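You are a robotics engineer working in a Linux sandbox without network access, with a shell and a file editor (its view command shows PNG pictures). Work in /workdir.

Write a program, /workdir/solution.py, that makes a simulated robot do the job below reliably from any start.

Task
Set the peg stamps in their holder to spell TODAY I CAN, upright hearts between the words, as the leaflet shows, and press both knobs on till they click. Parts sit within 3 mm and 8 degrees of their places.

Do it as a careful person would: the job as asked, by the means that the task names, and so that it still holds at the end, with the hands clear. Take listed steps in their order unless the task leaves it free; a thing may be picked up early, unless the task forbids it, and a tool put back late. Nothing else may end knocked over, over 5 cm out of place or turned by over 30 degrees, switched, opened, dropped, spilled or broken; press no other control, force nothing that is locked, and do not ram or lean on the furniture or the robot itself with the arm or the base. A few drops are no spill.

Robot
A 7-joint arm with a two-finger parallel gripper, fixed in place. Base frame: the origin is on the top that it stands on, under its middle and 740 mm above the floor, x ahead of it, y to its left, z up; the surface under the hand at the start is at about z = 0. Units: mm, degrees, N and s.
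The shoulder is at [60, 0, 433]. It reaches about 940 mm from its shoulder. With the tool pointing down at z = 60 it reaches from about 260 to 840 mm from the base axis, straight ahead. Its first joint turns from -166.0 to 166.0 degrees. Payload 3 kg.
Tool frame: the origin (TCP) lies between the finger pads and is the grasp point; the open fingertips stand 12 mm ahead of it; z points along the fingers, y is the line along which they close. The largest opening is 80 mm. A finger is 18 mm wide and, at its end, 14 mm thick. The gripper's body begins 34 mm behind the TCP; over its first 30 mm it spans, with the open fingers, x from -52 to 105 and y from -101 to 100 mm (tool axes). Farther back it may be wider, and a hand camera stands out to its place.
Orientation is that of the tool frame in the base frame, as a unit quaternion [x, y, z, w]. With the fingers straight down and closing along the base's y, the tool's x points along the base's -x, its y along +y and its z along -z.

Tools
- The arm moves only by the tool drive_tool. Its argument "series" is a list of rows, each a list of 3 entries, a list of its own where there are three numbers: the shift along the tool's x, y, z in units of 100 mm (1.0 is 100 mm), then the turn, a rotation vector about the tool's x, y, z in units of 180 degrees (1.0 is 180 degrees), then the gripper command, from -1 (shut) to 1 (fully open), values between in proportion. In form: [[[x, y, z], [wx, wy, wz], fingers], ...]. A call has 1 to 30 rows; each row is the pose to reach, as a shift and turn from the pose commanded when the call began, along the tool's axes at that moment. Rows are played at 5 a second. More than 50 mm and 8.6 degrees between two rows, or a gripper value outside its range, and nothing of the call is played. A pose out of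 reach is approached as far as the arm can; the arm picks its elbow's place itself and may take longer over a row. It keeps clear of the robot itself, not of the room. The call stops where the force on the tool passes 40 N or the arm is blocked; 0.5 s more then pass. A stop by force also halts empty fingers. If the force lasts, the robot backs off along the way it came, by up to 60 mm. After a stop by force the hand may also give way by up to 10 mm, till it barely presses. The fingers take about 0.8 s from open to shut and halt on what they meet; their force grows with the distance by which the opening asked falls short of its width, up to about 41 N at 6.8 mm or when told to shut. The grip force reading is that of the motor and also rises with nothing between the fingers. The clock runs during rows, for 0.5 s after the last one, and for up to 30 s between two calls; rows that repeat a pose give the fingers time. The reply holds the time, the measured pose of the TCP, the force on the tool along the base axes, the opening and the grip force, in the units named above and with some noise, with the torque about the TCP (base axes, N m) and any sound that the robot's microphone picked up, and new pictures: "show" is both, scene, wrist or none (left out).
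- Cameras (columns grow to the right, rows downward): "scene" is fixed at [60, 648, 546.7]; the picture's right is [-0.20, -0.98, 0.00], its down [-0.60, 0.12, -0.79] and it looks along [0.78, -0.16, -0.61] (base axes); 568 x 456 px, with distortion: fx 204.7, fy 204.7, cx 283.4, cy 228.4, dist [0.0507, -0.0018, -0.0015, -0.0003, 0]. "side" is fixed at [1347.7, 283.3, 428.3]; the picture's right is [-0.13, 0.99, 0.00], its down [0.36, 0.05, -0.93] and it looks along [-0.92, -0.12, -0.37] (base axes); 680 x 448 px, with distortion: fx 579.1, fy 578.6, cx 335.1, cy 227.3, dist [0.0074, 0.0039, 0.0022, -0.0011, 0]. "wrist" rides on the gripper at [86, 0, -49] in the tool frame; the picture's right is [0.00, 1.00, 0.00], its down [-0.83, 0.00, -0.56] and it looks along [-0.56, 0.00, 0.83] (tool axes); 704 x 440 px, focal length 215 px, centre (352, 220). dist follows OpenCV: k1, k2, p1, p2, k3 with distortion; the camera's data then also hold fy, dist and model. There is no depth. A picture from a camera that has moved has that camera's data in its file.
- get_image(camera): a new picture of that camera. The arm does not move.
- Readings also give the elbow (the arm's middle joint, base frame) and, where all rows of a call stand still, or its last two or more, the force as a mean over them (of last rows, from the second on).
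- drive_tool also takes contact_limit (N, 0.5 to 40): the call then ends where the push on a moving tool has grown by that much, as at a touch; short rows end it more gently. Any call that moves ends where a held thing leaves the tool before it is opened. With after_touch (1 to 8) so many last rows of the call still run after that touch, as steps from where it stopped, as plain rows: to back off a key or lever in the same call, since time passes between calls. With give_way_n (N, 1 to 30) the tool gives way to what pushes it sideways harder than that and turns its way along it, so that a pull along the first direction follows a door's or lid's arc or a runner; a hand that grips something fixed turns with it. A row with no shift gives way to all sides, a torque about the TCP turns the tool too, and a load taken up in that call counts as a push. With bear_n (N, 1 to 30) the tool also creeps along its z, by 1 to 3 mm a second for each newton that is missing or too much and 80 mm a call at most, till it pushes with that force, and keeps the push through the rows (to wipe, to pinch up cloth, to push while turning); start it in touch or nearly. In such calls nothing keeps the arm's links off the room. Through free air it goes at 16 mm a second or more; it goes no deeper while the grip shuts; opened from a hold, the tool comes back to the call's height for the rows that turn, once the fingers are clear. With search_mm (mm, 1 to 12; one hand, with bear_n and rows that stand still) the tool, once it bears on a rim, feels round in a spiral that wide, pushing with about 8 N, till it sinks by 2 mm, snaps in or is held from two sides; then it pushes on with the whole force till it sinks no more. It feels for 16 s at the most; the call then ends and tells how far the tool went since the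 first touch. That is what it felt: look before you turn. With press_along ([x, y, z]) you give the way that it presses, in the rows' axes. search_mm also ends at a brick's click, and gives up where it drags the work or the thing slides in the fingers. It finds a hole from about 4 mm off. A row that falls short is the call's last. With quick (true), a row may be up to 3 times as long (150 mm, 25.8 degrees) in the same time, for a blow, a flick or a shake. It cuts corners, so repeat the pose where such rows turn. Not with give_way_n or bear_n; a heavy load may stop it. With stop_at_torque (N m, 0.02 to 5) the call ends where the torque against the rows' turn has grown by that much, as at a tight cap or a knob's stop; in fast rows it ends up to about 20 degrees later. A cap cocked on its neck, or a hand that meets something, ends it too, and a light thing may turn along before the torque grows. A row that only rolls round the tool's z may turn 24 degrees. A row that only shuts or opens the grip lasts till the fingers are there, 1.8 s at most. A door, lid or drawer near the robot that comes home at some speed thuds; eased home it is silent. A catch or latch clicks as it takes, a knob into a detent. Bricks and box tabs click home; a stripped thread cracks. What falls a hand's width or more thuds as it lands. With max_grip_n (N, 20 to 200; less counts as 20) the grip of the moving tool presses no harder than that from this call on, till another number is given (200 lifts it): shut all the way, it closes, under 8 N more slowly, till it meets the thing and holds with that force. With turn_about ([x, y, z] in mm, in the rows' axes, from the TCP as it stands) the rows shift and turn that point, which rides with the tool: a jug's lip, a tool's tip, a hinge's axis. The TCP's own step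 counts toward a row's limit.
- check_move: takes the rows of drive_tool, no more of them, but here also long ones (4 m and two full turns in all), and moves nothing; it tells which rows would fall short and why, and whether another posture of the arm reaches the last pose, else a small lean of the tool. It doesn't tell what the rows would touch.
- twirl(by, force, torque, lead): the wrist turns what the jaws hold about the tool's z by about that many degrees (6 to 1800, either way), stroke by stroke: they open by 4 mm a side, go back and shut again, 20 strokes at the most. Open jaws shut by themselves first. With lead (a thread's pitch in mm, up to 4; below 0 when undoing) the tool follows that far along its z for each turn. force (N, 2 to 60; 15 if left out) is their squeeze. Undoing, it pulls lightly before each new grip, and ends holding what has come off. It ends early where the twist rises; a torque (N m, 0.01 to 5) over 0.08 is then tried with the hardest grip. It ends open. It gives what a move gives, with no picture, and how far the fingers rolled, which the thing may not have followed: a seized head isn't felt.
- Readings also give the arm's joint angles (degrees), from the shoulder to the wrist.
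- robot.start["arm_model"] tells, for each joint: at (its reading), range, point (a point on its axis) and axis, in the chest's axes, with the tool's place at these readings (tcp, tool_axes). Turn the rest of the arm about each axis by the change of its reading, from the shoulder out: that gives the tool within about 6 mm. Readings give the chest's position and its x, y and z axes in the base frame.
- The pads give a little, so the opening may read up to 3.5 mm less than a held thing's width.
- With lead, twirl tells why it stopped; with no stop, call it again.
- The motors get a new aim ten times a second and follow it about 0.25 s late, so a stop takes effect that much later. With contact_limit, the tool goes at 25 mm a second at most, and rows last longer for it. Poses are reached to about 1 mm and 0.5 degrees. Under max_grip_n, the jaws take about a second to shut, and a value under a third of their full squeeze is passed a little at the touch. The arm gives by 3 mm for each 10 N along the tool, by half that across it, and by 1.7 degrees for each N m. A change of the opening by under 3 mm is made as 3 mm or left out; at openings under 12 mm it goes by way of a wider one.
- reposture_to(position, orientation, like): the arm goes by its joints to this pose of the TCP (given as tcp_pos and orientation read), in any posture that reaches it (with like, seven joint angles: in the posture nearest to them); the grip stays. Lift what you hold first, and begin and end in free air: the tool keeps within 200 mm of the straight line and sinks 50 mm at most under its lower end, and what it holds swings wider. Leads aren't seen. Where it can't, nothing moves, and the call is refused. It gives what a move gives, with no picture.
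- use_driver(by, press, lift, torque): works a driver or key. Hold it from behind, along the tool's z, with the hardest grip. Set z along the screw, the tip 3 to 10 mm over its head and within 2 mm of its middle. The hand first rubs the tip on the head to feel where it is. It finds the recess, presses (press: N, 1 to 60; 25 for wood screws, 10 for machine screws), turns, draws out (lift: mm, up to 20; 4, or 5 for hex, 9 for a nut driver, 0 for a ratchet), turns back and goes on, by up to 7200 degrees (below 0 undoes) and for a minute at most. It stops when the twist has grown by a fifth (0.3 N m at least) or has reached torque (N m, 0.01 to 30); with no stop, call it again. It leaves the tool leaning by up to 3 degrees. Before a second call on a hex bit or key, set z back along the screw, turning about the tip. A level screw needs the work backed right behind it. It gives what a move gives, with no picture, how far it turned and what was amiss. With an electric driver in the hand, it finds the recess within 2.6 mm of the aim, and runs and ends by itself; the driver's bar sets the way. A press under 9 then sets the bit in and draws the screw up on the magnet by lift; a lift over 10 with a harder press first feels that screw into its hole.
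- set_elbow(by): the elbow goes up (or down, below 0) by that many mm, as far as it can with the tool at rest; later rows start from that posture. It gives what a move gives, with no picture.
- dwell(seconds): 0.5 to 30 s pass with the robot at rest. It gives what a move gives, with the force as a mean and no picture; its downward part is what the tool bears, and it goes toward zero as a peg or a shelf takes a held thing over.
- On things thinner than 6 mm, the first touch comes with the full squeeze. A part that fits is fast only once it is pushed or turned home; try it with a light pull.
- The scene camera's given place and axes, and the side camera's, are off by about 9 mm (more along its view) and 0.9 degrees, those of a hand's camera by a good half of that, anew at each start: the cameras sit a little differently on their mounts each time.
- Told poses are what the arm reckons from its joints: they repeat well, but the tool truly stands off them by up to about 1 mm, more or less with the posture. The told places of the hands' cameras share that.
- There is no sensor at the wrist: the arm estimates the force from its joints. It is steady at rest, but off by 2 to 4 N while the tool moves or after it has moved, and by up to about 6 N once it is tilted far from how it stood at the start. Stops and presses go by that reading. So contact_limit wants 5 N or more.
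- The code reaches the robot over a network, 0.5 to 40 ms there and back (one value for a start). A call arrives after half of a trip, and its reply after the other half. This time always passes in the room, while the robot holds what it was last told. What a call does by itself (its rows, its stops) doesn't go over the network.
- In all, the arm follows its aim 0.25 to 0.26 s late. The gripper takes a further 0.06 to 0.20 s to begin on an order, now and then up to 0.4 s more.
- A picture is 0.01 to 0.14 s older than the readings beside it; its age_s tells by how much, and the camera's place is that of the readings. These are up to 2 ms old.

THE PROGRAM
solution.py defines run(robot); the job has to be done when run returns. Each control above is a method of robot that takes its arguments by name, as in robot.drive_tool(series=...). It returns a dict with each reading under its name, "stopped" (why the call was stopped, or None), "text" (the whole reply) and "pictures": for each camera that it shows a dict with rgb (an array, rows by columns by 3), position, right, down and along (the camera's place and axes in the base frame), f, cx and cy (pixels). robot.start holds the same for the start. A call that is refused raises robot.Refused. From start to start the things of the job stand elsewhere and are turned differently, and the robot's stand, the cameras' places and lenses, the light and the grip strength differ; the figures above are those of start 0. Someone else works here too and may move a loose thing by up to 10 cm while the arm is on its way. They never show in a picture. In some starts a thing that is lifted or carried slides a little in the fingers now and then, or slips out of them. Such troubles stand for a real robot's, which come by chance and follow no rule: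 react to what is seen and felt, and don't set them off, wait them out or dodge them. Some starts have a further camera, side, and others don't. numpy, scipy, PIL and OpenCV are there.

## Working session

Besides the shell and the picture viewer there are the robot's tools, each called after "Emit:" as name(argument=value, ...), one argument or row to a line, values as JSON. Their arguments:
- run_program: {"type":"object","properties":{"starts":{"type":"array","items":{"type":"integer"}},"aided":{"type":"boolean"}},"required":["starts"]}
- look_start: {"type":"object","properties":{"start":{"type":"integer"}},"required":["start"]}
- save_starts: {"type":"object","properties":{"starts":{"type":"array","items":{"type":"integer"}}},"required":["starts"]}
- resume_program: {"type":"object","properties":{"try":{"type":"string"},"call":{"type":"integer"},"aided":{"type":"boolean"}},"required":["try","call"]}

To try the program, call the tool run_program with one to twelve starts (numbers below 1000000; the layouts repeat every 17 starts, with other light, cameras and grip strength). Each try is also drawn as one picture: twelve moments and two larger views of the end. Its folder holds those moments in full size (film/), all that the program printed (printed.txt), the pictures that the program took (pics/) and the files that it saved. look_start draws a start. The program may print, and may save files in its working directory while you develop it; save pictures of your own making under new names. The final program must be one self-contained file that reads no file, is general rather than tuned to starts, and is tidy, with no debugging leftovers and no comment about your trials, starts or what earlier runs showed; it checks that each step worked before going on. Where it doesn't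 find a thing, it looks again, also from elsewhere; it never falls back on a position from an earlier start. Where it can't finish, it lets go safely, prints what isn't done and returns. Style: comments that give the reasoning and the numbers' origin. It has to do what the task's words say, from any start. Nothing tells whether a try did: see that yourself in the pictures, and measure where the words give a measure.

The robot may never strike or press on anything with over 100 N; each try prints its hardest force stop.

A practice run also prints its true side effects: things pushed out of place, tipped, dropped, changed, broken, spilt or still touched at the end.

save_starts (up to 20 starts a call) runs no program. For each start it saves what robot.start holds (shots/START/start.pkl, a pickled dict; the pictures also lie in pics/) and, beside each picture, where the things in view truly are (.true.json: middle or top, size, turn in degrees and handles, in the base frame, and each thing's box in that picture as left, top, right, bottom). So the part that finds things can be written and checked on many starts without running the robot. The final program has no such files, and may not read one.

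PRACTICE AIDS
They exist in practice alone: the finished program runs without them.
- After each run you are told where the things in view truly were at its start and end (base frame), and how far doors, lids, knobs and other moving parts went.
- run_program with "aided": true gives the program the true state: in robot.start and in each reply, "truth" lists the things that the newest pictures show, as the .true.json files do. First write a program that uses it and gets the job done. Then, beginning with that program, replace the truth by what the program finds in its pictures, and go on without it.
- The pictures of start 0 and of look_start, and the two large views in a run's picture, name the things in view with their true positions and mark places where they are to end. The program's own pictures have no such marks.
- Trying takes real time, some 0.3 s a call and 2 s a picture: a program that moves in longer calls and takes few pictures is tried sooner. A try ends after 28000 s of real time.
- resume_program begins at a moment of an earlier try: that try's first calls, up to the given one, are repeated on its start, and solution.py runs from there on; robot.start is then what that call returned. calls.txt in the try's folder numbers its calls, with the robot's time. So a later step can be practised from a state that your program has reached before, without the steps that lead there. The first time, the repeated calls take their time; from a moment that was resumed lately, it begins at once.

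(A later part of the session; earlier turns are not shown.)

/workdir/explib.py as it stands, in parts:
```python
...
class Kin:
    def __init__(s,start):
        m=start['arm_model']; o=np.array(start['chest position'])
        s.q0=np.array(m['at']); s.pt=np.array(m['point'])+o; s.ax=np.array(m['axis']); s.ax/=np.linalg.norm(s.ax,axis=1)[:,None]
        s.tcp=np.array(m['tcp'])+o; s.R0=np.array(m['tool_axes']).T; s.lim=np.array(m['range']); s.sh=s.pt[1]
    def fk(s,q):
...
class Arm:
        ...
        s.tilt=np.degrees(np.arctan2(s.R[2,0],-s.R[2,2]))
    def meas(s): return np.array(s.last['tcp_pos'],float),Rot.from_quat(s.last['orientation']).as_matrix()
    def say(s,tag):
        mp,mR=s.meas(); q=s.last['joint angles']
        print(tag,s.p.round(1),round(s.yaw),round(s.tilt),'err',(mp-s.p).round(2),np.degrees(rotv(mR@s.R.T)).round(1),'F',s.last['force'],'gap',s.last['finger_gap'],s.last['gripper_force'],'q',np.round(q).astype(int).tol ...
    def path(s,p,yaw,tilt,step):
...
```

View /workdir/v/a.png

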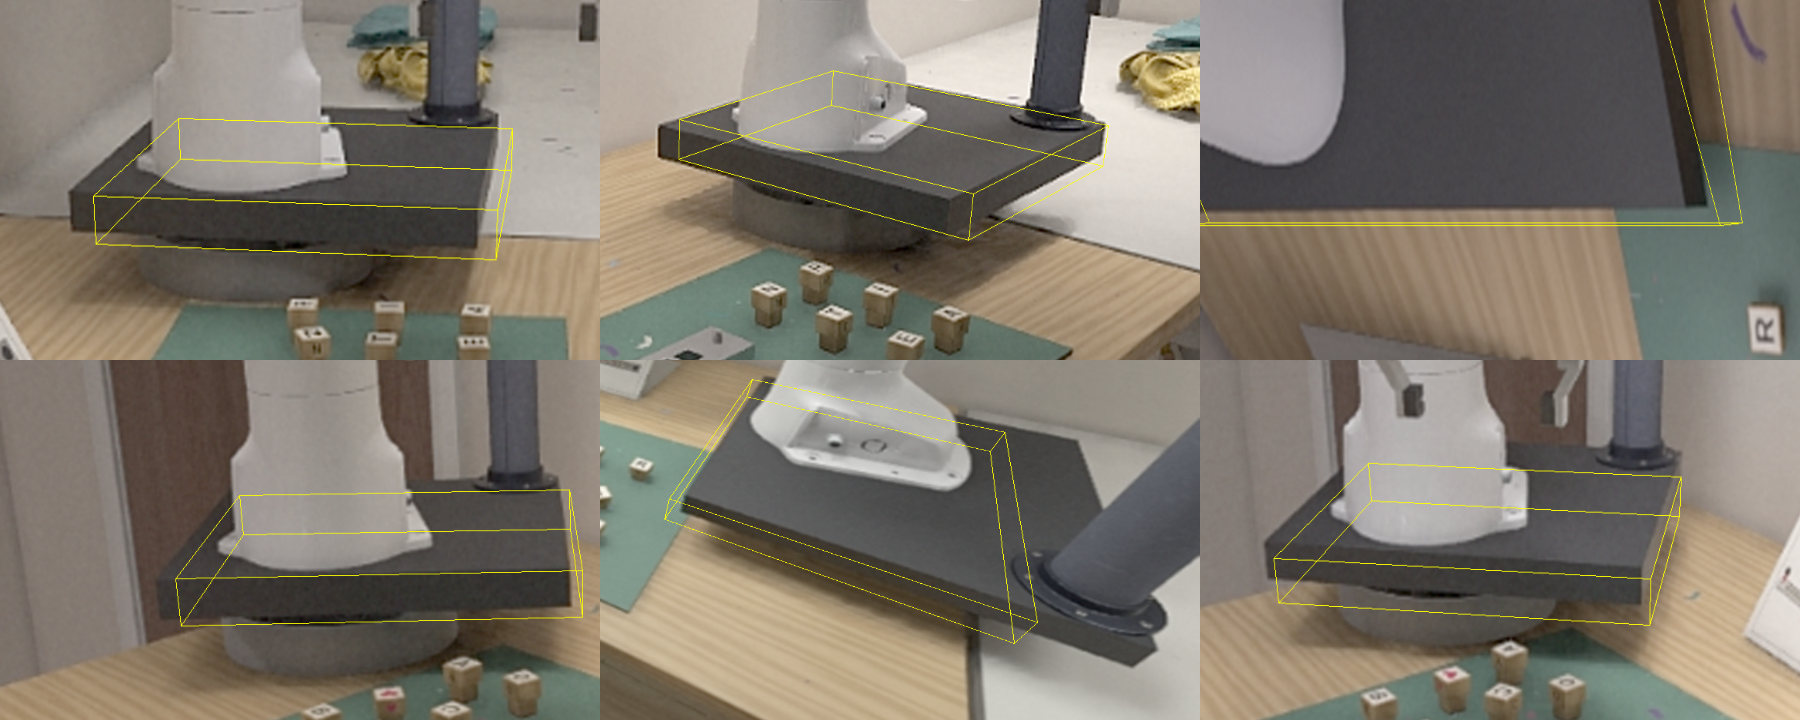

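```bash
cd /workdir; rm -f src/view.py; cat > src/00_head.py <<'E'
"""Set the peg stamps in their holder to spell TODAY I CAN, then press both knobs on.

The wrist camera does the measuring. It is calibrated against the holder first; then each part is
looked at again just before it is taken, measured in the fingers, and set down by feel.
Units are mm, degrees and N, in the robot's base frame unless a comment says otherwise.
"""
from collections import namedtuple
from itertools import product

import cv2
import numpy as np
from scipy.ndimage import map_coordinates
from scipy.optimize import least_squares
from scipy.spatial.transform import Rotation

PHRASE = "TODAY*I*CAN"  # * is a heart; the leaflet fills the holes from left to right

# Sizes of the things, measured with the calibrated wrist camera.
BOARD_TOP = 6.0
BOARD_SIZE = (800.0, 330.0)
BAR_SIZE = (364.0, 48.0)  # the holder, a bar with a row of square holes and a pin at each end
BAR_TOP = 22.0
PITCH, HOLE = 25.0, 19.0
PIN_X, PIN_RADIUS, PIN_HEIGHT = 162.0, 4.0, 10.0
PART_HEIGHT = 31.0  # stamps and knobs alike
PART_TOP = BOARD_TOP + PART_HEIGHT
HEAD, HEAD_HEIGHT, PEG, LABEL = 23.0, 16.0, 18.0, 20.0
KNOB_RADIUS = 14.5

# The hand, in tool axes, from the robot's description.
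CAMERA = np.array([86.0, 0.0, -49.0])
TIP, FINGER_WIDTH, FINGER_THICKNESS, BODY = 12.0, 18.0, 14.0, -34.0
STAND = ((-230.0, 140.0), (-125.0, 220.0), 100.0)  # x range, y range and top of the robot's own plate


class Trouble(Exception):
    """A step did not work out."""


# ---------------------------------------------------------------- geometry

def turn(vector):
    """Rotation matrix of a rotation vector in radians."""
    return cv2.Rodrigues(np.asarray(vector, float))[0]


def turn_vector(matrix):
    return Rotation.from_matrix(matrix).as_rotvec()


def about_z(angle):
    return turn([0, 0, np.radians(angle)])


def heading(angle):
    return about_z(angle)[:, 0]


def angle_of(vector):
    return np.degrees(np.arctan2(vector[1], vector[0]))


def wrap(angle, period=360):
    return (angle + period / 2) % period - period / 2


def apart(a, b):
    """Distance as seen from above."""
    return float(np.hypot(a[0] - b[0], a[1] - b[1]))


def lattice(xs, ys, zs):
    return np.array(list(product(xs, ys, zs)), float)


def raster(half_x, half_y, step, z=0.0):
    """A level grid of points about the origin, laid out like a picture with y upward."""
    xs = np.arange(-round(half_x / step), round(half_x / step) + 1) * step
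    ys = np.arange(round(half_y / step), -round(half_y / step) - 1, -1) * step
    return np.stack(np.broadcast_arrays(xs[None], ys[:, None], z), -1)


class Pose(namedtuple("Pose", "at yaw tilt")):
    """A place with axes that are turned about z by yaw and then about their own y by tilt."""

    def __new__(cls, at, yaw, tilt=0.0):
        return super().__new__(cls, np.array(at, float), float(yaw), float(tilt))

    @property
    def axes(self):
        return about_z(self.yaw) @ turn([0, np.radians(self.tilt), 0])

    def to_base(self, points):
        return np.asarray(points, float) @ self.axes.T + self.at

    def to_local(self, points):
        return (np.asarray(points, float) - self.at) @ self.axes

    def moved(self, shift):
        return type(self)(self.at + shift, self.yaw, self.tilt)

    def at_height(self, z):
        return self.moved([0, 0, z - self.at[2]])


class ToolPose(Pose):
    """Fingers down with the camera's side toward yaw; a positive tilt raises the camera's side."""

    @property
    def axes(self):
        return about_z(self.yaw) @ np.diag([1.0, -1.0, -1.0]) @ turn([0, np.radians(self.tilt), 0])


E
cat > src/10_view.py <<'E'
# ---------------------------------------------------------------- pictures

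class View:
    """One picture with the geometry of the camera that took it."""

    def __init__(self, picture, mount=np.zeros(6)):
        self.rgb = picture["rgb"].astype(np.float32)
        u, _, vt = np.linalg.svd(np.array([picture[k] for k in ("right", "down", "along")]).T)
        self.told_place, self.told_axes = np.array(picture["position"], float), u @ vt
        self.focal = np.array([picture["f"], picture.get("fy", picture["f"])])
        self.centre = np.array([picture["cx"], picture["cy"]]) - 0.5
        self.dist = picture.get("dist")
        self.clear = np.ones(self.rgb.shape[:2], np.float32)  # 0 where the hand is in the way
        self.remount(mount)
        # Blurring by under a pixel takes out most of the grain and leaves edges where they are.
        self.red, self.green, self.blue = cv2.split(cv2.GaussianBlur(self.rgb, (0, 0), 0.7))
        soft = cv2.GaussianBlur(self.rgb, (0, 0), 1.2) + 2
        self.tint = np.log(soft[..., 1] / soft[..., 0])  # green over red, which shade does not change

    def remount(self, mount):
        """Apply the camera's mounting error: a shift (mm) and a turn (degrees) in its own axes."""
        self.place = self.told_place + self.told_axes @ mount[:3]
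        self.axes = self.told_axes @ turn(np.radians(mount[3:]))

    def project(self, points):
        local = (np.asarray(points, float) - self.place) @ self.axes
        depth = local[..., 2:]
        xy = np.clip(local[..., :2] / np.maximum(depth, 1e-3), -3, 3)
        if self.dist is not None:
            k1, k2, p1, p2, k3 = self.dist
            x, y = xy[..., 0], xy[..., 1]
            r2 = x * x + y * y
            gain = 1 + r2 * (k1 + r2 * (k2 + r2 * k3))
            xy = np.stack([x * gain + 2 * p1 * x * y + p2 * (r2 + 2 * x * x),
                           y * gain + 2 * p2 * x * y + p1 * (r2 + 2 * y * y)], -1)
        return np.where(depth > 1, xy * self.focal + self.centre, -1e3)

    def sample(self, image, points):
        """The image's values at 3-D points (a list or a grid of them); 0 outside the picture."""
        uv = self.project(points).astype(np.float32)
        grid = uv if uv.ndim == 3 else uv.reshape(1, -1, 2)
        values = cv2.remap(image, grid[..., 0], grid[..., 1], cv2.INTER_LINEAR)
        return values.reshape(uv.shape[:-1] + image.shape[2:])

    def sees(self, points, clear=None):
        return self.sample(self.clear if clear is None else clear, points) > 0.99

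    def sharpness(self, point, across=np.eye(3)[:2]):
        """Pixels per mm at a point, in the worse direction of the plane that two axes span."""
        steps = self.project(point + np.asarray(across)) - self.project(point)
        return np.linalg.svd(steps, compute_uv=False)[-1]

    def without(self, solids, margin=2):
        """The clear part of the picture, less convex solids (each given by its corners)."""
        clear = self.clear.copy()
        for corners in solids:
            uv = self.project(corners)
            if uv.min() > -999:
                hull = cv2.convexHull(np.round(uv).astype(np.int32))
                cv2.fillConvexPoly(clear, hull, 0)
                cv2.polylines(clear, [hull], True, 0, 2 * margin + 1)
        return clear

    def hide_hand(self, tool, gap, margin):
        self.clear = self.without([tool.to_base(solid) for solid in finger_solids(gap)], margin)
        self.clear[int(self.project(tool.to_base([32, 0, BODY]))[1]) - margin:] = 0


def finger_solids(gap):
    """Each finger as a pad and a shank, which slants outward by 14 mm on its way to the body."""
    x, inner, outer = FINGER_WIDTH / 2, gap / 2, gap / 2 + FINGER_THICKNESS + 2
    pad = lattice([-x, x], [inner, outer], [TIP, -9])
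    shank = np.r_[lattice([-x, x], [inner, outer], [-9]), lattice([-12, 12], [inner + 2, outer + 14], [BODY])]
    return [solid * [1, side, 1] for solid in (pad, shank) for side in (1, -1)]


Edges = namedtuple("Edges", "pixels normals weights")


def rectangle_edges(half_x, half_y, spacing, centre=(0, 0, 0)):
    """Points round a level rectangle, away from its corners: an array of (point, tangent, outward)."""
    rows = []
    for out, along, reach, half in (((0, 1, 0), (1, 0, 0), half_y, half_x), ((1, 0, 0), (0, 1, 0), half_x, half_y)):
        for side, t in product((1, -1), np.linspace(2 - half, half - 2, int(2 * half / spacing) + 1)):
            outward = side * np.array(out)
            rows.append([centre + reach * outward + t * np.array(along), along, outward])
    return np.array(rows, float)


def find_edges(view, image, pose, model, reach, clear, least=1.5):
    """Near each model point, the place where the image falls most steeply in its outward direction."""
    points = pose.to_base(model[:, 0])
    pixels = view.project(points)
    tangents = view.project(pose.to_base(model[:, 0] + model[:, 1])) - pixels
    normals = tangents[:, ::-1] * [-1, 1] / (np.linalg.norm(tangents, axis=1)[:, None] + 1e-9)
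    outward = view.project(pose.to_base(model[:, 0] + model[:, 2])) - pixels
    normals *= np.sign((outward * normals).sum(1))[:, None]
    step = 0.5
    offsets = np.arange(-reach - 0.5, reach + 0.51, step)
    lines = pixels[:, None] + offsets[None, :, None] * normals[:, None]
    profile = map_coordinates(image, [lines[..., 1], lines[..., 0]], order=3, mode="nearest")
    fall = (profile[:, :-2] - profile[:, 2:]) / (2 * step)
    peak = fall.argmax(1)
    inner = np.clip(peak, 1, fall.shape[1] - 2)
    before, top, after = (fall[np.arange(len(peak)), inner + k] for k in (-1, 0, 1))
    found = offsets[inner + 1] + step / 2 * (before - after) / np.minimum(before - 2 * top + after, -1e-6)
    seen = view.sees(points, clear)
    good = seen & (peak == inner) & (top > least)
    weights = np.where(good, np.sqrt(np.clip(top / (4 * least), 0, 1)), 0)
    return Edges(pixels + np.where(good, found, 0)[:, None] * normals, normals, weights), seen


def misses(view, pose, model, edges):
    """How many pixels the model lies off the edges found."""
    return ((view.project(pose.to_base(model[:, 0])) - edges.pixels) * edges.normals).sum(1)


def fit_edges(view, image, pose_of, spread, model, reaches, clear, least=1.5):
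    """Fit the pose pose_of(change) to a picture, looking ever closer to the model's edges.

    spread is the doubt in each number of the change. Returns the pose and the share of the visible
    model points that lie on an edge.
    """
    change, spread = np.zeros(len(spread)), np.asarray(spread, float)
    for reach in reaches:
        edges, seen = find_edges(view, image, pose_of(change), model, reach, clear, least)
        change = least_squares(
            lambda c: np.r_[misses(view, pose_of(c), model, edges) * edges.weights, 0.5 * c / spread],
            change, loss="cauchy", f_scale=max(0.35, reach / 5), xtol=1e-3, ftol=1e-4).x
    pose = pose_of(change)
    hits = (abs(misses(view, pose, model, edges)) < 1.0) & (edges.weights > 0)
    return pose, hits.sum() / max(seen.sum(), 20)


def sliding(pose):
    """The poses near this one of a thing that can shift and turn but not tip."""
    return lambda c: Pose(pose.at + [c[0], c[1], c[3] if len(c) > 3 else 0], pose.yaw + c[2])


E
cat > src/20_holder.py <<'E'
# ---------------------------------------------------------------- the board and the holder

TABLE = Pose([450, 0, BOARD_TOP], 0)
TABLE_STEP = 4.0
TABLE_GRID = TABLE.to_base(raster(700, 900, TABLE_STEP))  # all that the arm can reach, and more


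def green_patch(views):
    """The largest green patch on the table, as a mask over TABLE_GRID."""
    green = np.zeros(TABLE_GRID.shape[:2], np.uint8)
    for view in views:
        # The board has 1.15 to 1.45 times as much green as red; grey things have up to 1.1 times.
        green |= (view.sample(view.tint, TABLE_GRID) > 0.1) & view.sees(TABLE_GRID) \
            & (view.sample(view.green - 0.96 * view.blue, TABLE_GRID) > 0)
    green = cv2.morphologyEx(green, cv2.MORPH_OPEN, np.ones((5, 5), np.uint8))
    count, labels, stats, _ = cv2.connectedComponentsWithStats(green)
    if count < 2:
        return green > 0
    return labels == 1 + stats[1:, cv2.CC_STAT_AREA].argmax()


def find_board(views):
    """The board's middle and long axis (either way round), and the share of its area that was seen."""
    points = TABLE_GRID[green_patch(views)][:, :2].astype(np.float32)
    if len(points) < 500:
        return None, 0.0
    (x, y), (length, width), yaw = cv2.minAreaRect(points)
    return Pose([x, y, BOARD_TOP], yaw + (90 if width > length else 0)), length * width / np.prod(BOARD_SIZE)


def facing_reader(board, views):
    """The board's pose with y toward the leaflet, which is where the tops of the letters belong.

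    The leaflet is a white sheet behind one long edge; beyond the other edge are only wood and floor.
    """
    paper = []
    for side in (1, -1):
        strip = board.to_base(raster(350, 50, 5) + [0, side * (BOARD_SIZE[1] / 2 + 170), 0])
        count = 0
        for view in views:
            level = view.sample(view.green, board.to_base(raster(300, 120, 10)))
            if level.any():
                red, blue = view.sample(view.red, strip), view.sample(view.blue, strip)
                count += (view.sees(strip) & (blue > 0.78 * red) & (red > 1.15 * np.median(level[level > 0]))).sum()
        paper.append(count)
    return board if paper[0] >= paper[1] else Pose(board.at, board.yaw + 180)


def hole_x(index):
    return (index - (len(PHRASE) - 1) / 2) * PITCH


def holder_edges(holes):
    """The outline of the bar's top and of the given holes, in the holder's frame (origin on its top)."""
    outline = rectangle_edges(BAR_SIZE[0] / 2, BAR_SIZE[1] / 2, 5)
    rims = [rectangle_edges(HOLE / 2, HOLE / 2, 4, (hole_x(i), 0, 0)) * [[1], [1], [-1]] for i in holes]
    return np.concatenate([outline] + rims)


def search_holder(view, board, holes):
    """The holder's rough pose anywhere on the board: a bright bar with dark holes in a dark surround."""
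    step = 2.0
    grid = board.to_base(raster(BOARD_SIZE[0] / 2, BOARD_SIZE[1] / 2 + 20, step, BAR_TOP - BOARD_TOP))
    seen = view.sees(grid).astype(np.float32)
    level = np.log(view.sample(view.red, grid) + 5) * seen
    mean = cv2.GaussianBlur(level, (0, 0), 7) / (cv2.GaussianBlur(seen, (0, 0), 7) + 1e-3)
    contrast = np.clip((level - mean) / 0.25, -1, 1) * seen
    best = (-np.inf, None)
    for yaw in np.arange(-90, 90, 2.0):
        x, y, _ = np.moveaxis(raster(200, 200, step) @ about_z(yaw), -1, 0)
        beyond = np.maximum(abs(x) - BAR_SIZE[0] / 2, abs(y) - BAR_SIZE[1] / 2)
        pattern = (beyond < 0) - (abs(beyond - 6) < 6).astype(np.float32)
        for i in range(len(PHRASE)):
            pattern[np.maximum(abs(x - hole_x(i)), abs(y)) < HOLE / 2] = -1 if i in holes else 0
        score = cv2.filter2D(contrast, -1, pattern, borderType=cv2.BORDER_CONSTANT)
        if score.max() > best[0]:
            best = (score.max(), Pose(grid.reshape(-1, 3)[score.argmax()], board.yaw + yaw))
    return best[1]


def fit_holder(view, holder, holes, solids=(), reaches=(5, 3, 2)):
    """Refine the holder's pose in one picture; returns it with the share of its edges that agree."""
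    return fit_edges(view, view.red, sliding(holder), [10, 10, 5, 1], holder_edges(holes), reaches,
                     view.without(solids))


def calibrate(views, holders):
    """The wrist camera's mounting error, from pictures of the holder taken from all sides.

    holders are the fits to the single pictures. With the right mounting they all agree on one pose.
    Returns the mounting error, that pose and the share of edges that agree in each picture.
    """
    model = holder_edges(range(len(PHRASE)))
    middle = Pose(np.median([h.at for h in holders], axis=0), holders[0].yaw).at_height(BAR_TOP)
    spread = np.array([6, 6, 6, 0.6, 0.6, 0.6, 20, 20, 10, 0.3])  # as told; the height is known well
    change = np.zeros(10)

    def errors(c, found):
        parts = [0.5 * c / spread]
        for view, edges in zip(views, found):
            view.remount(c[:6])
            parts.append(misses(view, sliding(middle)(c[6:]), model, edges) * edges.weights)
        return np.concatenate(parts)

    for scale in (3, 0.5, 0.35):
        found, seen = zip(*(find_edges(v, v.red, h, model, 2, v.clear) for v, h in zip(views, holders)))
        change = least_squares(errors, change, args=(found,), loss="cauchy", f_scale=scale).x
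        errors(change, found)
        holders = [sliding(middle)(change[6:])] * len(views)
    shares = [((abs(misses(v, holders[0], model, e)) < 1) & (e.weights > 0)).sum() / max(s.sum(), 20)
              for v, e, s in zip(views, found, seen)]
    return change[:6], holders[0], shares


E
cat > src/40_arm.py <<'E'
# ---------------------------------------------------------------- the arm

class Kinematics:
    """The arm's joints as robot.start tells them, to choose postures with the elbow upright."""

    def __init__(self, start):
        model, chest = start["arm_model"], np.array(start["chest position"])
        self.zero, self.limits = np.array(model["at"]), np.array(model["range"])
        self.points, self.tcp = np.array(model["point"]) + chest, np.array(model["tcp"]) + chest
        self.axes = np.array(model["axis"]) / np.linalg.norm(model["axis"], axis=1)[:, None]
        self.tool_axes = np.array(model["tool_axes"]).T
        self.shoulder = self.points[1]

    def forward(self, joints):
        """The TCP, the tool's axes, and a point on each joint's axis with that axis."""
        rotation, shift, points, axes = np.eye(3), np.zeros(3), [], []
        for point, axis, angle in zip(self.points, self.axes, np.radians(joints - self.zero)):
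            points.append(rotation @ point + shift)
            axes.append(rotation @ axis)
            step = turn(axis * angle)
            shift, rotation = shift + rotation @ (point - step @ point), rotation @ step
        return rotation @ self.tcp + shift, rotation @ self.tool_axes, np.array(points), np.array(axes)

    def bearing(self, point):
        return angle_of(point - self.shoulder)

    def roll(self, pose):
        """Joint 7 at this pose with the elbow upright, within the turn that is centred on its range."""
        middle = self.limits[6].mean()
        return middle + wrap(self.bearing(pose.at) + 180 - pose.yaw - middle)

    def posture(self, pose):
        """Joint angles for a pose, with joints 3 and 5 as near to zero as can be; None if out of reach."""
        low, high = self.limits[:, 0] + 1, self.limits[:, 1] - 1
        low[3] = 34  # the elbow is straight at 27 degrees, where the arm cannot move outward
        # Near its end stops joint 7 leaves its turning to the elbow, which then swings far out.
        low[6], high[6] = low[6] + 7, high[6] - 7
        if not low[6] < self.roll(pose) < high[6]:
            return None
        joints = np.array([self.bearing(pose.at), 40, 0, 110, 0, 30, self.roll(pose)])
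        pull, goal = 1e-4 * np.array([0, 0, 1, 0, 0.5, 0, 0]), pose.axes
        for _ in range(40):
            tcp, tool_axes, points, axes = self.forward(joints)
            error = np.r_[(pose.at - tcp) / 300, turn_vector(goal @ tool_axes.T)]
            jacobian = np.r_[np.cross(axes, tcp - points).T / 300, axes.T]
            step = np.degrees(np.linalg.solve(jacobian.T @ jacobian + np.diag(pull + 2e-4),
                                              jacobian.T @ error - pull * np.radians(joints)))
            before, joints = joints, np.clip(joints + step * min(1, 25 / (abs(step).max() + 1e-9)), low, high)
            if abs(joints - before).max() < 0.1:
                break
        return joints if np.linalg.norm(error) * 300 < 0.7 and self.upright(joints) else None

    def upright(self, joints, most=100):
        """Whether the elbow keeps to the plane through shoulder and wrist and stays ahead of the shoulder.

        Nothing keeps the arm's links off the room, and a wall can be within 200 mm of the shoulder.
        """
        points = self.forward(joints)[2]
        ahead, aside, _ = (points[3] - self.shoulder) @ about_z(self.bearing(points[4]))
        return ahead > 20 and abs(aside) < most


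class Arm:
    """Moves the tool to poses in the base frame and keeps the newest reading."""

    def __init__(self, robot):
        self.robot, self.reading = robot, robot.start
        self.kinematics = Kinematics(robot.start)
        self.pose = self.measured  # the commanded pose, which rows are counted from
        self.opening = 80.0

    @property
    def measured(self):
        axes = Rotation.from_quat(self.reading["orientation"]).as_matrix()
        return ToolPose(self.reading["tcp_pos"], angle_of(axes[:, 1]) + 90,
                        np.degrees(np.arctan2(axes[2, 0], -axes[2, 2])))

    @property
    def gap(self):
        return self.reading["finger_gap"]

    @property
    def joints(self):
        return np.array(self.reading["joint angles"])

    def path(self, start, goal, step=40.0):
        """Poses along a straight line, turning the way round that keeps joint 7 within its range."""
        kin = self.kinematics
        yaw = wrap(kin.bearing(goal.at) - kin.bearing(start.at)) - (kin.roll(goal) - kin.roll(start))
        if abs(wrap(goal.yaw - start.yaw)) < 10:
            yaw = wrap(goal.yaw - start.yaw)
        tilt = goal.tilt - start.tilt
        count = int(max(1, np.ceil(np.linalg.norm(goal.at - start.at) / step), np.ceil(np.hypot(yaw, tilt) / 8)))
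        return [ToolPose(start.at + t * (goal.at - start.at), start.yaw + t * yaw, start.tilt + t * tilt)
                for t in np.arange(1, count + 1) / count]

    def rows(self, poses):
        axes = self.pose.axes
        return [[(self.pose.to_local(pose.at) / 100).tolist(), (turn_vector(axes.T @ pose.axes) / np.pi).tolist(),
                 self.opening / 40 - 1] for pose in poses]

    def drive(self, poses, **options):
        """One call through the poses; returns why it was stopped, if it was."""
        self.reading = self.robot.drive_tool(series=self.rows(poses), **options)
        astray = np.linalg.norm(self.measured.at - poses[-1].at) > 8
        self.pose = self.measured if self.reading["stopped"] or astray else poses[-1]
        return self.reading["stopped"] or ("fell short" if astray else None)

    def move(self, goal, step=40.0, **options):
        """Go straight to a pose, in stretches between which the elbow is set upright again."""
        poses = self.path(self.pose, goal, step)
        while poses:
            count = max(1, sum(abs(p.yaw - poses[0].yaw) < 70 for p in poses[:24]))
            stretch, poses = poses[:count], poses[count:]
            stopped = self.drive(stretch if poses else stretch + stretch[-1:], **options)
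            if stopped:
                return stopped
            if poses:
                self.straighten()
        return None

    def straighten(self):
        """The arm lets its elbow drift while the tool turns; bring it back with the tool in place."""
        wanted = self.kinematics.posture(self.pose)
        if wanted is not None and abs(wanted - self.joints).max() > 14:
            try:
                self.reading = self.robot.reposture_to(
                    position=self.pose.at.tolist(), like=wanted.tolist(),
                    orientation=Rotation.from_matrix(self.pose.axes).as_quat().tolist())
            except self.robot.Refused:
                return
            if self.reading["stopped"]:
                self.pose = self.measured

    def grip(self, opening, **options):
        self.opening = opening
        return self.drive([self.pose], **options)

    def allows(self, poses):
        """Whether the robot itself says that it can go through these poses without meeting its own body."""
        way = []
        for goal in poses:
            way += self.path(way[-1] if way else self.pose, goal, 150)
        way = way[::-1][::len(way) // 30 + 1][::-1]
        try:
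            return "would fall short" not in self.robot.check_move(series=self.rows(way))
        except self.robot.Refused:
            return False


E
cat > dev.py <<'E'
import glob,json,pickle,os,sys
for _f in sorted(glob.glob('/workdir/src/[0-9]*.py')): exec(compile(open(_f).read(),_f,'exec'))
def truth(s):
    seen={}
    for f in sorted(glob.glob(f'/workdir/shots/{s}/pics/*.true.json')):
        for t in json.load(open(f))['things']: seen[(t['name'],tuple(t['centre']))]=t
    return list(seen.values())
def start(s): return pickle.load(open(f'/workdir/shots/{s}/start.pkl','rb'))
def loadpic(path):
    p=json.load(open(path.replace('.png','.json'))); p['rgb']=cv2.imread(path)[:,:,::-1].copy(); return p
CAMAX=np.array([[0,1,0],[-.8272,0,-.562],[-.562,0,.8272]]).T
def tool_of(v):
    R=v.told_axes@CAMAX.T
    return ToolPose(v.told_place-R@CAMERA,angle_of(R[:,1])+90,np.degrees(np.arctan2(R[2,0],-R[2,2])))
def bright(im,g=.6): return (255*(np.clip(im,0,255)/255.)**g).astype('u1')
E
cat > t3.py <<'E'
from dev import *
import time
for s in range(17):
    d=start(s); T={t['name']:t for t in truth(s)}; h=T['stamp holder']
    vs=[View(d['pictures'][c]) for c in ('wrist','scene')]; vs[0].hide_hand(tool_of(vs[0]),80,14)
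    t=time.time(); b,share=find_board(vs); b=facing_reader(b,vs)
    H=search_holder(vs[0],b,range(11)); H2,q=fit_holder(vs[0],H,range(11))
    print(s,b.at.round(),round(wrap(b.yaw)),round(share,2),'true',T.get('stamping board',{}).get('centre'),h['yaw'],'| holder',(H.at-h['centre'])[:2].round(),round(wrap(H.yaw-h['yaw'],180)),(H2.at-h['centre']).round(),round(q,2),round(time.time()-t,1))
E
python3 t3.py
```

```text
0 [544. 146.   6.] -179 1.02 true [526.0, 140.0, 3.0] -178.0 | holder [1. 5.] -1 [2. 5. 2.] 1.0 1.2
1 [554. 150.   6.] 178 0.99 true [556.0, 147.0, 3.0] 178.0 | holder [-2.  2.] 0 [ 1.  4. -5.] 0.99 1.0
2 [535. 167.   6.] 178 0.95 true None 178.0 | holder [2. 4.] 0 [ 4.  0. -1.] 0.99 1.0
3 [459. 307.   6.] 45 1.05 true [451.0, 310.0, 3.0] 46.0 | holder [ 6. -0.] 1 [ 7. -0.  3.] 1.0 0.8
4 [ 532. -213.    6.] 131 1.04 true [529.0, -219.0, 3.0] 132.0 | holder [ 2. -0.] 1 [ 4.  0. -1.] 1.0 0.9
5 [508. 246.   6.] -180 0.99 true [508.0, 237.0, 3.0] -179.0 | holder [-6.  4.] -1 [-6.  5.  1.] 1.0 0.8
6 [ 524. -224.    6.] 135 1.04 true [522.0, -229.0, 3.0] 135.0 | holder [-1. -4.] 0 [-1. -4.  3.] 1.0 0.8
7 [544. 162.   6.] 175 1.01 true [536.0, 159.0, 3.0] 175.0 | holder [-4.  3.] 0 [-6.  3.  9.] 0.99 0.8
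8 [519. 258.   6.] 176 0.97 true None 176.0 | holder [-8.  1.] 0 [-2. -2. -3.] 0.98 0.9
9 [ 503. -256.    6.] -1 1.01 true [493.0, -266.0, 3.0] -1.0 | holder [7. 9.] 0 [3. 7. 9.] 1.0 0.8
10 [493. 328.   6.] 42 1.02 true [461.0, 299.0, 3.0] 42.0 | holder [ -7. -10.] 0 [-7. -7. -4.] 1.0 0.8
11 [544. 168.   6.] -180 1.0 true [547.0, 168.0, 3.0] 180.0 | holder [ 3. -1.] 0 [ 3. -2.  4.] 1.0 0.8
12 [ 526. -202.    6.] 134 1.04 true [532.0, -194.0, 3.0] 134.0 | holder [-2.  4.] 0 [-2.  4.  2.] 1.0 1.3
13 [ 502. -211.    6.] -1 1.03 true [512.0, -218.0, 3.0] -1.0 | holder [-1.  2.] 0 [-1.  2.  3.] 1.0 1.1
14 [ 506. -236.    6.] 135 1.02 true [507.0, -240.0, 3.0] 135.0 | holder [ 0. -2.] 0 [ 0. -2.  3.] 1.0 1.2
15 [ 394. -296.    6.] 0 1.03 true None 0.0 | holder [ 0. -4.] 0 [-2. -5.  5.] 1.0 0.8
16 [ 489. -276.    6.] -43 1.05 true [490.0, -284.0, 3.0] -43.0 | holder [-8.  7.] 0 [-7.  7.  2.] 1.0 0.8
```

```bash
cd /workdir; cat > src/50_scene.py <<'E'
# ---------------------------------------------------------------- what stands where

def hand_points(gap):
    """Points on the hand's lower surfaces in tool axes, no more than 10 mm apart."""
    inner, outer = gap / 2, gap / 2 + FINGER_THICKNESS
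    across = np.linspace(-FINGER_WIDTH / 2, FINGER_WIDTH / 2, 3)
    finger = np.r_[lattice(across, np.linspace(inner, outer, 3), [TIP, 2]),
                   lattice(across, [outer + 2], [-8]), lattice(across, [outer + 8], [-20])]
    body = lattice(np.linspace(-30, 30, 7), np.linspace(-101, 101, 21), [BODY])
    # The body's full span in x comes from two narrow boxes: the camera, and one on the other side.
    boxes = np.r_[lattice([-52, -42], np.linspace(-18, 18, 5), [-43, -84]),
                  lattice(np.linspace(65, 105, 5), np.linspace(-18, 18, 5), [-38, -75])]
    flanks = lattice([-32, 0, 32], np.linspace(-101, 101, 11), [-65, -100])
    return np.r_[finger, finger * [1, -1, 1], body, boxes, flanks]


def box_distance(points, low, high):
    """Distance of points from a box that is square to their axes; negative inside."""
    beyond = np.maximum(np.asarray(low) - points, points - np.asarray(high))
    return np.linalg.norm(np.maximum(beyond, 0), axis=-1) + np.minimum(beyond.max(-1), 0)


class Scene:
    """The program's map of the board."""

    def __init__(self):
        self.board = None
        self.leaflet_sides = (1, -1)  # till the leaflet has been seen, it may be behind either edge
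        self.holder = None
        self.loose = []
        self.seated = {}  # hole index or pin side -> Part

    def leaflet_distance(self, points):
        """The leaflet leans back at 60 degrees; its foot is taken to be at the board's very edge."""
        local = self.board.to_local(points)
        return np.min([(BOARD_SIZE[1] / 2 - side * local[:, 1]) * 0.866 + local[:, 2] * 0.5
                       for side in self.leaflet_sides], axis=0)

    def clearance(self, points, ignore=None):
        """The least distance of the points from anything known."""
        (x0, x1), (y0, y1), top = STAND
        gaps = [points[:, 2] - BOARD_TOP, self.leaflet_distance(points),
                box_distance(points, (x0, y0, 0), (x1, y1, top)) - 4]  # the plate is known to 4 mm
        low = points[points[:, 2] < 70]
        if len(low) and self.holder is not None:
            half = np.array([BAR_SIZE[0] / 2, BAR_SIZE[1] / 2, 0])
            local = self.holder.to_local(low)
            gaps.append(box_distance(local, -half - [0, 0, BAR_TOP], half))
            gaps.append(box_distance(abs(local[:, :2]) @ np.eye(2, 3) + local * [0, 0, 1],
                                     (PIN_X - PIN_RADIUS, -PIN_RADIUS, 0), (PIN_X + PIN_RADIUS, PIN_RADIUS, PIN_HEIGHT)))
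            gaps += [part.distance(low) for part in self.parts() if part is not ignore]
        return min(gap.min() for gap in gaps)

    def parts(self):
        return self.loose + list(self.seated.values())

    def empty_holes(self):
        return [i for i in range(len(PHRASE)) if i not in self.seated]


E
cat > src/60_job.py <<'E'
# ---------------------------------------------------------------- the job

CARRY = 80.0  # TCP height for travel: a held part's foot then passes 14 mm over the other parts


class Job:
    def __init__(self, robot):
        self.robot, self.arm, self.scene = robot, Arm(robot), Scene()
        self.mount, self.calibrated = np.zeros(6), False

    # ---- getting about

    def look(self):
        view = View(self.robot.get_image(camera="wrist")["pictures"]["wrist"], self.mount)
        view.hide_hand(self.arm.measured, self.arm.gap, 4 if self.calibrated else 20)
        return view

    def reachable(self, pose):
        """Whether the arm gets there with its elbow upright and its links (75 mm thick) off the leaflet."""
        joints = self.arm.kinematics.posture(pose)
        if joints is None:
            return False
        points = self.arm.kinematics.forward(joints)[2]
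        return self.scene.leaflet_distance(np.r_[points[4:], [pose.to_base([0, 0, -207])]]).min() > 75

    def room(self, pose, gap, ignore=None):
        return self.scene.clearance(pose.to_base(hand_points(gap)), ignore)

    def route(self, goal):
        """Waypoints to a pose above the parts: straight if that is free, else by way of the board's middle."""
        start = self.arm.pose
        legs = [[goal]]
        for at in ((start.at + goal.at) / 2, self.scene.board.at):
            via = ToolPose([at[0], at[1], max(CARRY, start.at[2], goal.at[2])], goal.yaw, goal.tilt)
            legs += [[via, goal], [ToolPose(via.at, start.yaw, start.tilt), via, goal]]
        for waypoints in legs:
            poses = [p for a, b in zip([start] + waypoints, waypoints) for p in self.arm.path(a, b)]
            if all(self.room(p, self.arm.opening) > 6 for p in poses[1:-1]) \
                    and all(self.reachable(p) for p in poses[2:-1:3] + waypoints):
                return waypoints
        return None

    def travel(self, goal):
        waypoints = self.route(goal)
        if waypoints is None:
            raise Trouble("no free way")
        for pose in waypoints:
            stopped = self.arm.move(pose)
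            if stopped:
                raise Trouble(stopped)
        self.arm.straighten()

    def look_at(self, target, azimuth, slant, distance, tilt=0.0):
        """A picture of a point from about this direction (slant from the vertical) and distance."""
        options = product((0, 20, -20, 40, -40), (0, 25, -25, 50, -50), (0, 15, -15, 30), (1, 1.25))
        for aside, swing, lean, farther in sorted(
                options, key=lambda o: abs(o[0]) + 0.6 * abs(o[1]) + abs(o[2] - tilt) + 100 * o[3]):
            ray = np.sin(np.radians(slant)) * heading(azimuth + aside) + [0, 0, np.cos(np.radians(slant))]
            aim = ToolPose([0, 0, 0], azimuth + aside + swing, lean)
            pose = aim.moved(target + farther * distance * ray - aim.to_base(CAMERA))
            x, y, z = pose.to_local(target) - CAMERA
            # The picture reaches from 10 degrees behind the camera's foot to the fingertips at 50 degrees.
            in_sight = -5 < np.degrees(np.arctan2(-x, z)) < 46 and abs(y) < 0.7 * np.hypot(x, z)
            if in_sight and pose.at[2] > CARRY - 10 and self.room(pose, self.arm.opening) > 10 \
                    and self.reachable(pose) and self.route(pose):
                self.travel(pose)
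                return self.look()
        return None

    # ---- taking stock

    def find_the_board(self):
        """Get above the board with its pose known, sweeping round if the first pictures miss it."""
        pictures = self.robot.start["pictures"]
        views = [View(pictures["scene"]), View(pictures["wrist"])]
        views[1].hide_hand(self.arm.measured, self.arm.gap, 20)
        board, share = find_board(views)
        height = self.arm.pose.at[2]
        for bearing in (0, 35, -35):
            if share > 0.7:
                break
            self.arm.move(ToolPose(self.arm.kinematics.shoulder * [1, 1, 0] + 480 * heading(bearing)
                                   + [0, 0, max(height, 320)], bearing + 180))
            views.append(self.look())
            board, share = find_board(views)
        if share < 0.4:
            raise Trouble("the board is not to be seen")
        self.scene.board = board
        # Across first and down after that, since the hand may start above the leaflet.
        middle = ToolPose([board.at[0], board.at[1], height], self.arm.pose.yaw)
        stopped = self.arm.move(middle) or self.arm.move(middle.at_height(190))
        if stopped:
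            raise Trouble(stopped)
        self.arm.straighten()
        return views[1:]

    def survey(self):
        scene = self.scene
        views = self.find_the_board()
        board = scene.board
        outward = board.yaw + (0 if board.axes[:, 0] @ board.at > 0 else 180)
        across = [self.look_at(board.at, outward + side, 20, 230) for side in (90, -90)]
        views += [view for view in across if view]
        scene.board = facing_reader(find_board(views)[0], views)
        scene.leaflet_sides = (1,)
        holder = search_holder(views[-1], scene.board, scene.empty_holes())
        close = [self.look_at(holder.at, holder.yaw + side, 25, 160, tilt)
                 for side, tilt in ((90, 0), (180, 0), (-90, 0), (0, 30))]
        close = [view for view in close if view]
        fits = []
        for view in close:
            rough = search_holder(view, scene.board, scene.empty_holes())
            fits.append(fit_holder(view, Pose(rough.at, holder.yaw + wrap(rough.yaw - holder.yaw, 180)), scene.empty_holes()))
        self.mount, scene.holder, shares = calibrate(close, [f[0] for f in fits])
        print("cal", self.mount.round(2), scene.holder, np.round(shares, 2), [round(f[1], 2) for f in fits], scene.board)
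        self.calibrated = True
        for end in (1, -1):
            target = board.at + end * 290 * heading(outward) + 20 * scene.board.axes[:, 1] * -1
            self.look_at(target, outward + 180 * (end > 0), 25, 190)
            self.look_at(target, scene.board.yaw - 90, 25, 170)


E
cat > dbg.py <<'E'

# ---- development only
_drive=Arm.drive
def _d(self,poses,**o):
    r=_drive(self,poses,**o); g=self.reading; m=self.measured; t=poses[-1]
    extra={k:v for k,v in g.items() if k not in ('stopped','text','time','tcp_pos','orientation','force','wrist_torque','finger_gap','gripper_force','joint angles','elbow','chest position','chest axes','truth','pictures',"joints allow a turn about the tool's z of",'stops so far')}
    print('  mv t%.0f'%g['time'],t.at.round(1),round(t.yaw,1),round(t.tilt,1),'err',(m.at-t.at).round(1),'F',g['force'],'gap',g['finger_gap'],g['gripper_force'],'q',np.round(g['joint angles']).astype(int).tolist(),o or '',r or '',extra or '')
    return r
Arm.drive=_d
_st=Arm.straighten
def _s(self):
    q=self.joints; _st(self)
    if abs(q-self.joints).max()>0: print('  straighten',q.round(),self.joints.round(),(self.measured.at-self.pose.at).round(1))
Arm.straighten=_s
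_look=Job.look; _LOG=[]
def _l(self,*a,**k):
    import pickle
    got={}; rb=self.robot
    class P:
        def __getattr__(s,n): return getattr(rb,n)
        def get_image(s,**kw): got.update(rb.get_image(**kw)); return got
    self.robot=P()
    try: v=_look(self,*a,**k)
    finally: self.robot=rb
    print('  pic',len(_LOG))
    pickle.dump(dict(pic=got['pictures']['wrist'],gap=self.arm.gap,mount=self.mount,truth=got.get('truth'),t=self.arm.reading['time'],holder=self.scene.holder and tuple(self.scene.holder),board=self.scene.board and tuple(self.scene.board)),open('v%03d.pkl'%len(_LOG),'wb'))
    _LOG.append(1)
    return v
Job.look=_l
E
cat > mk.sh <<'E'
#!/bin/bash
# usage: mk.sh [extra files...]
cd /workdir; cat src/[0-9]*.py "$@" > solution.py; python3 -m py_compile solution.py && wc -l solution.py
E
chmod +x mk.sh; cat > x1.py <<'E'
def run(robot):
    Job(robot).survey()
E
./mk.sh dbg.py x1.py
```

```text
729 solution.py
```

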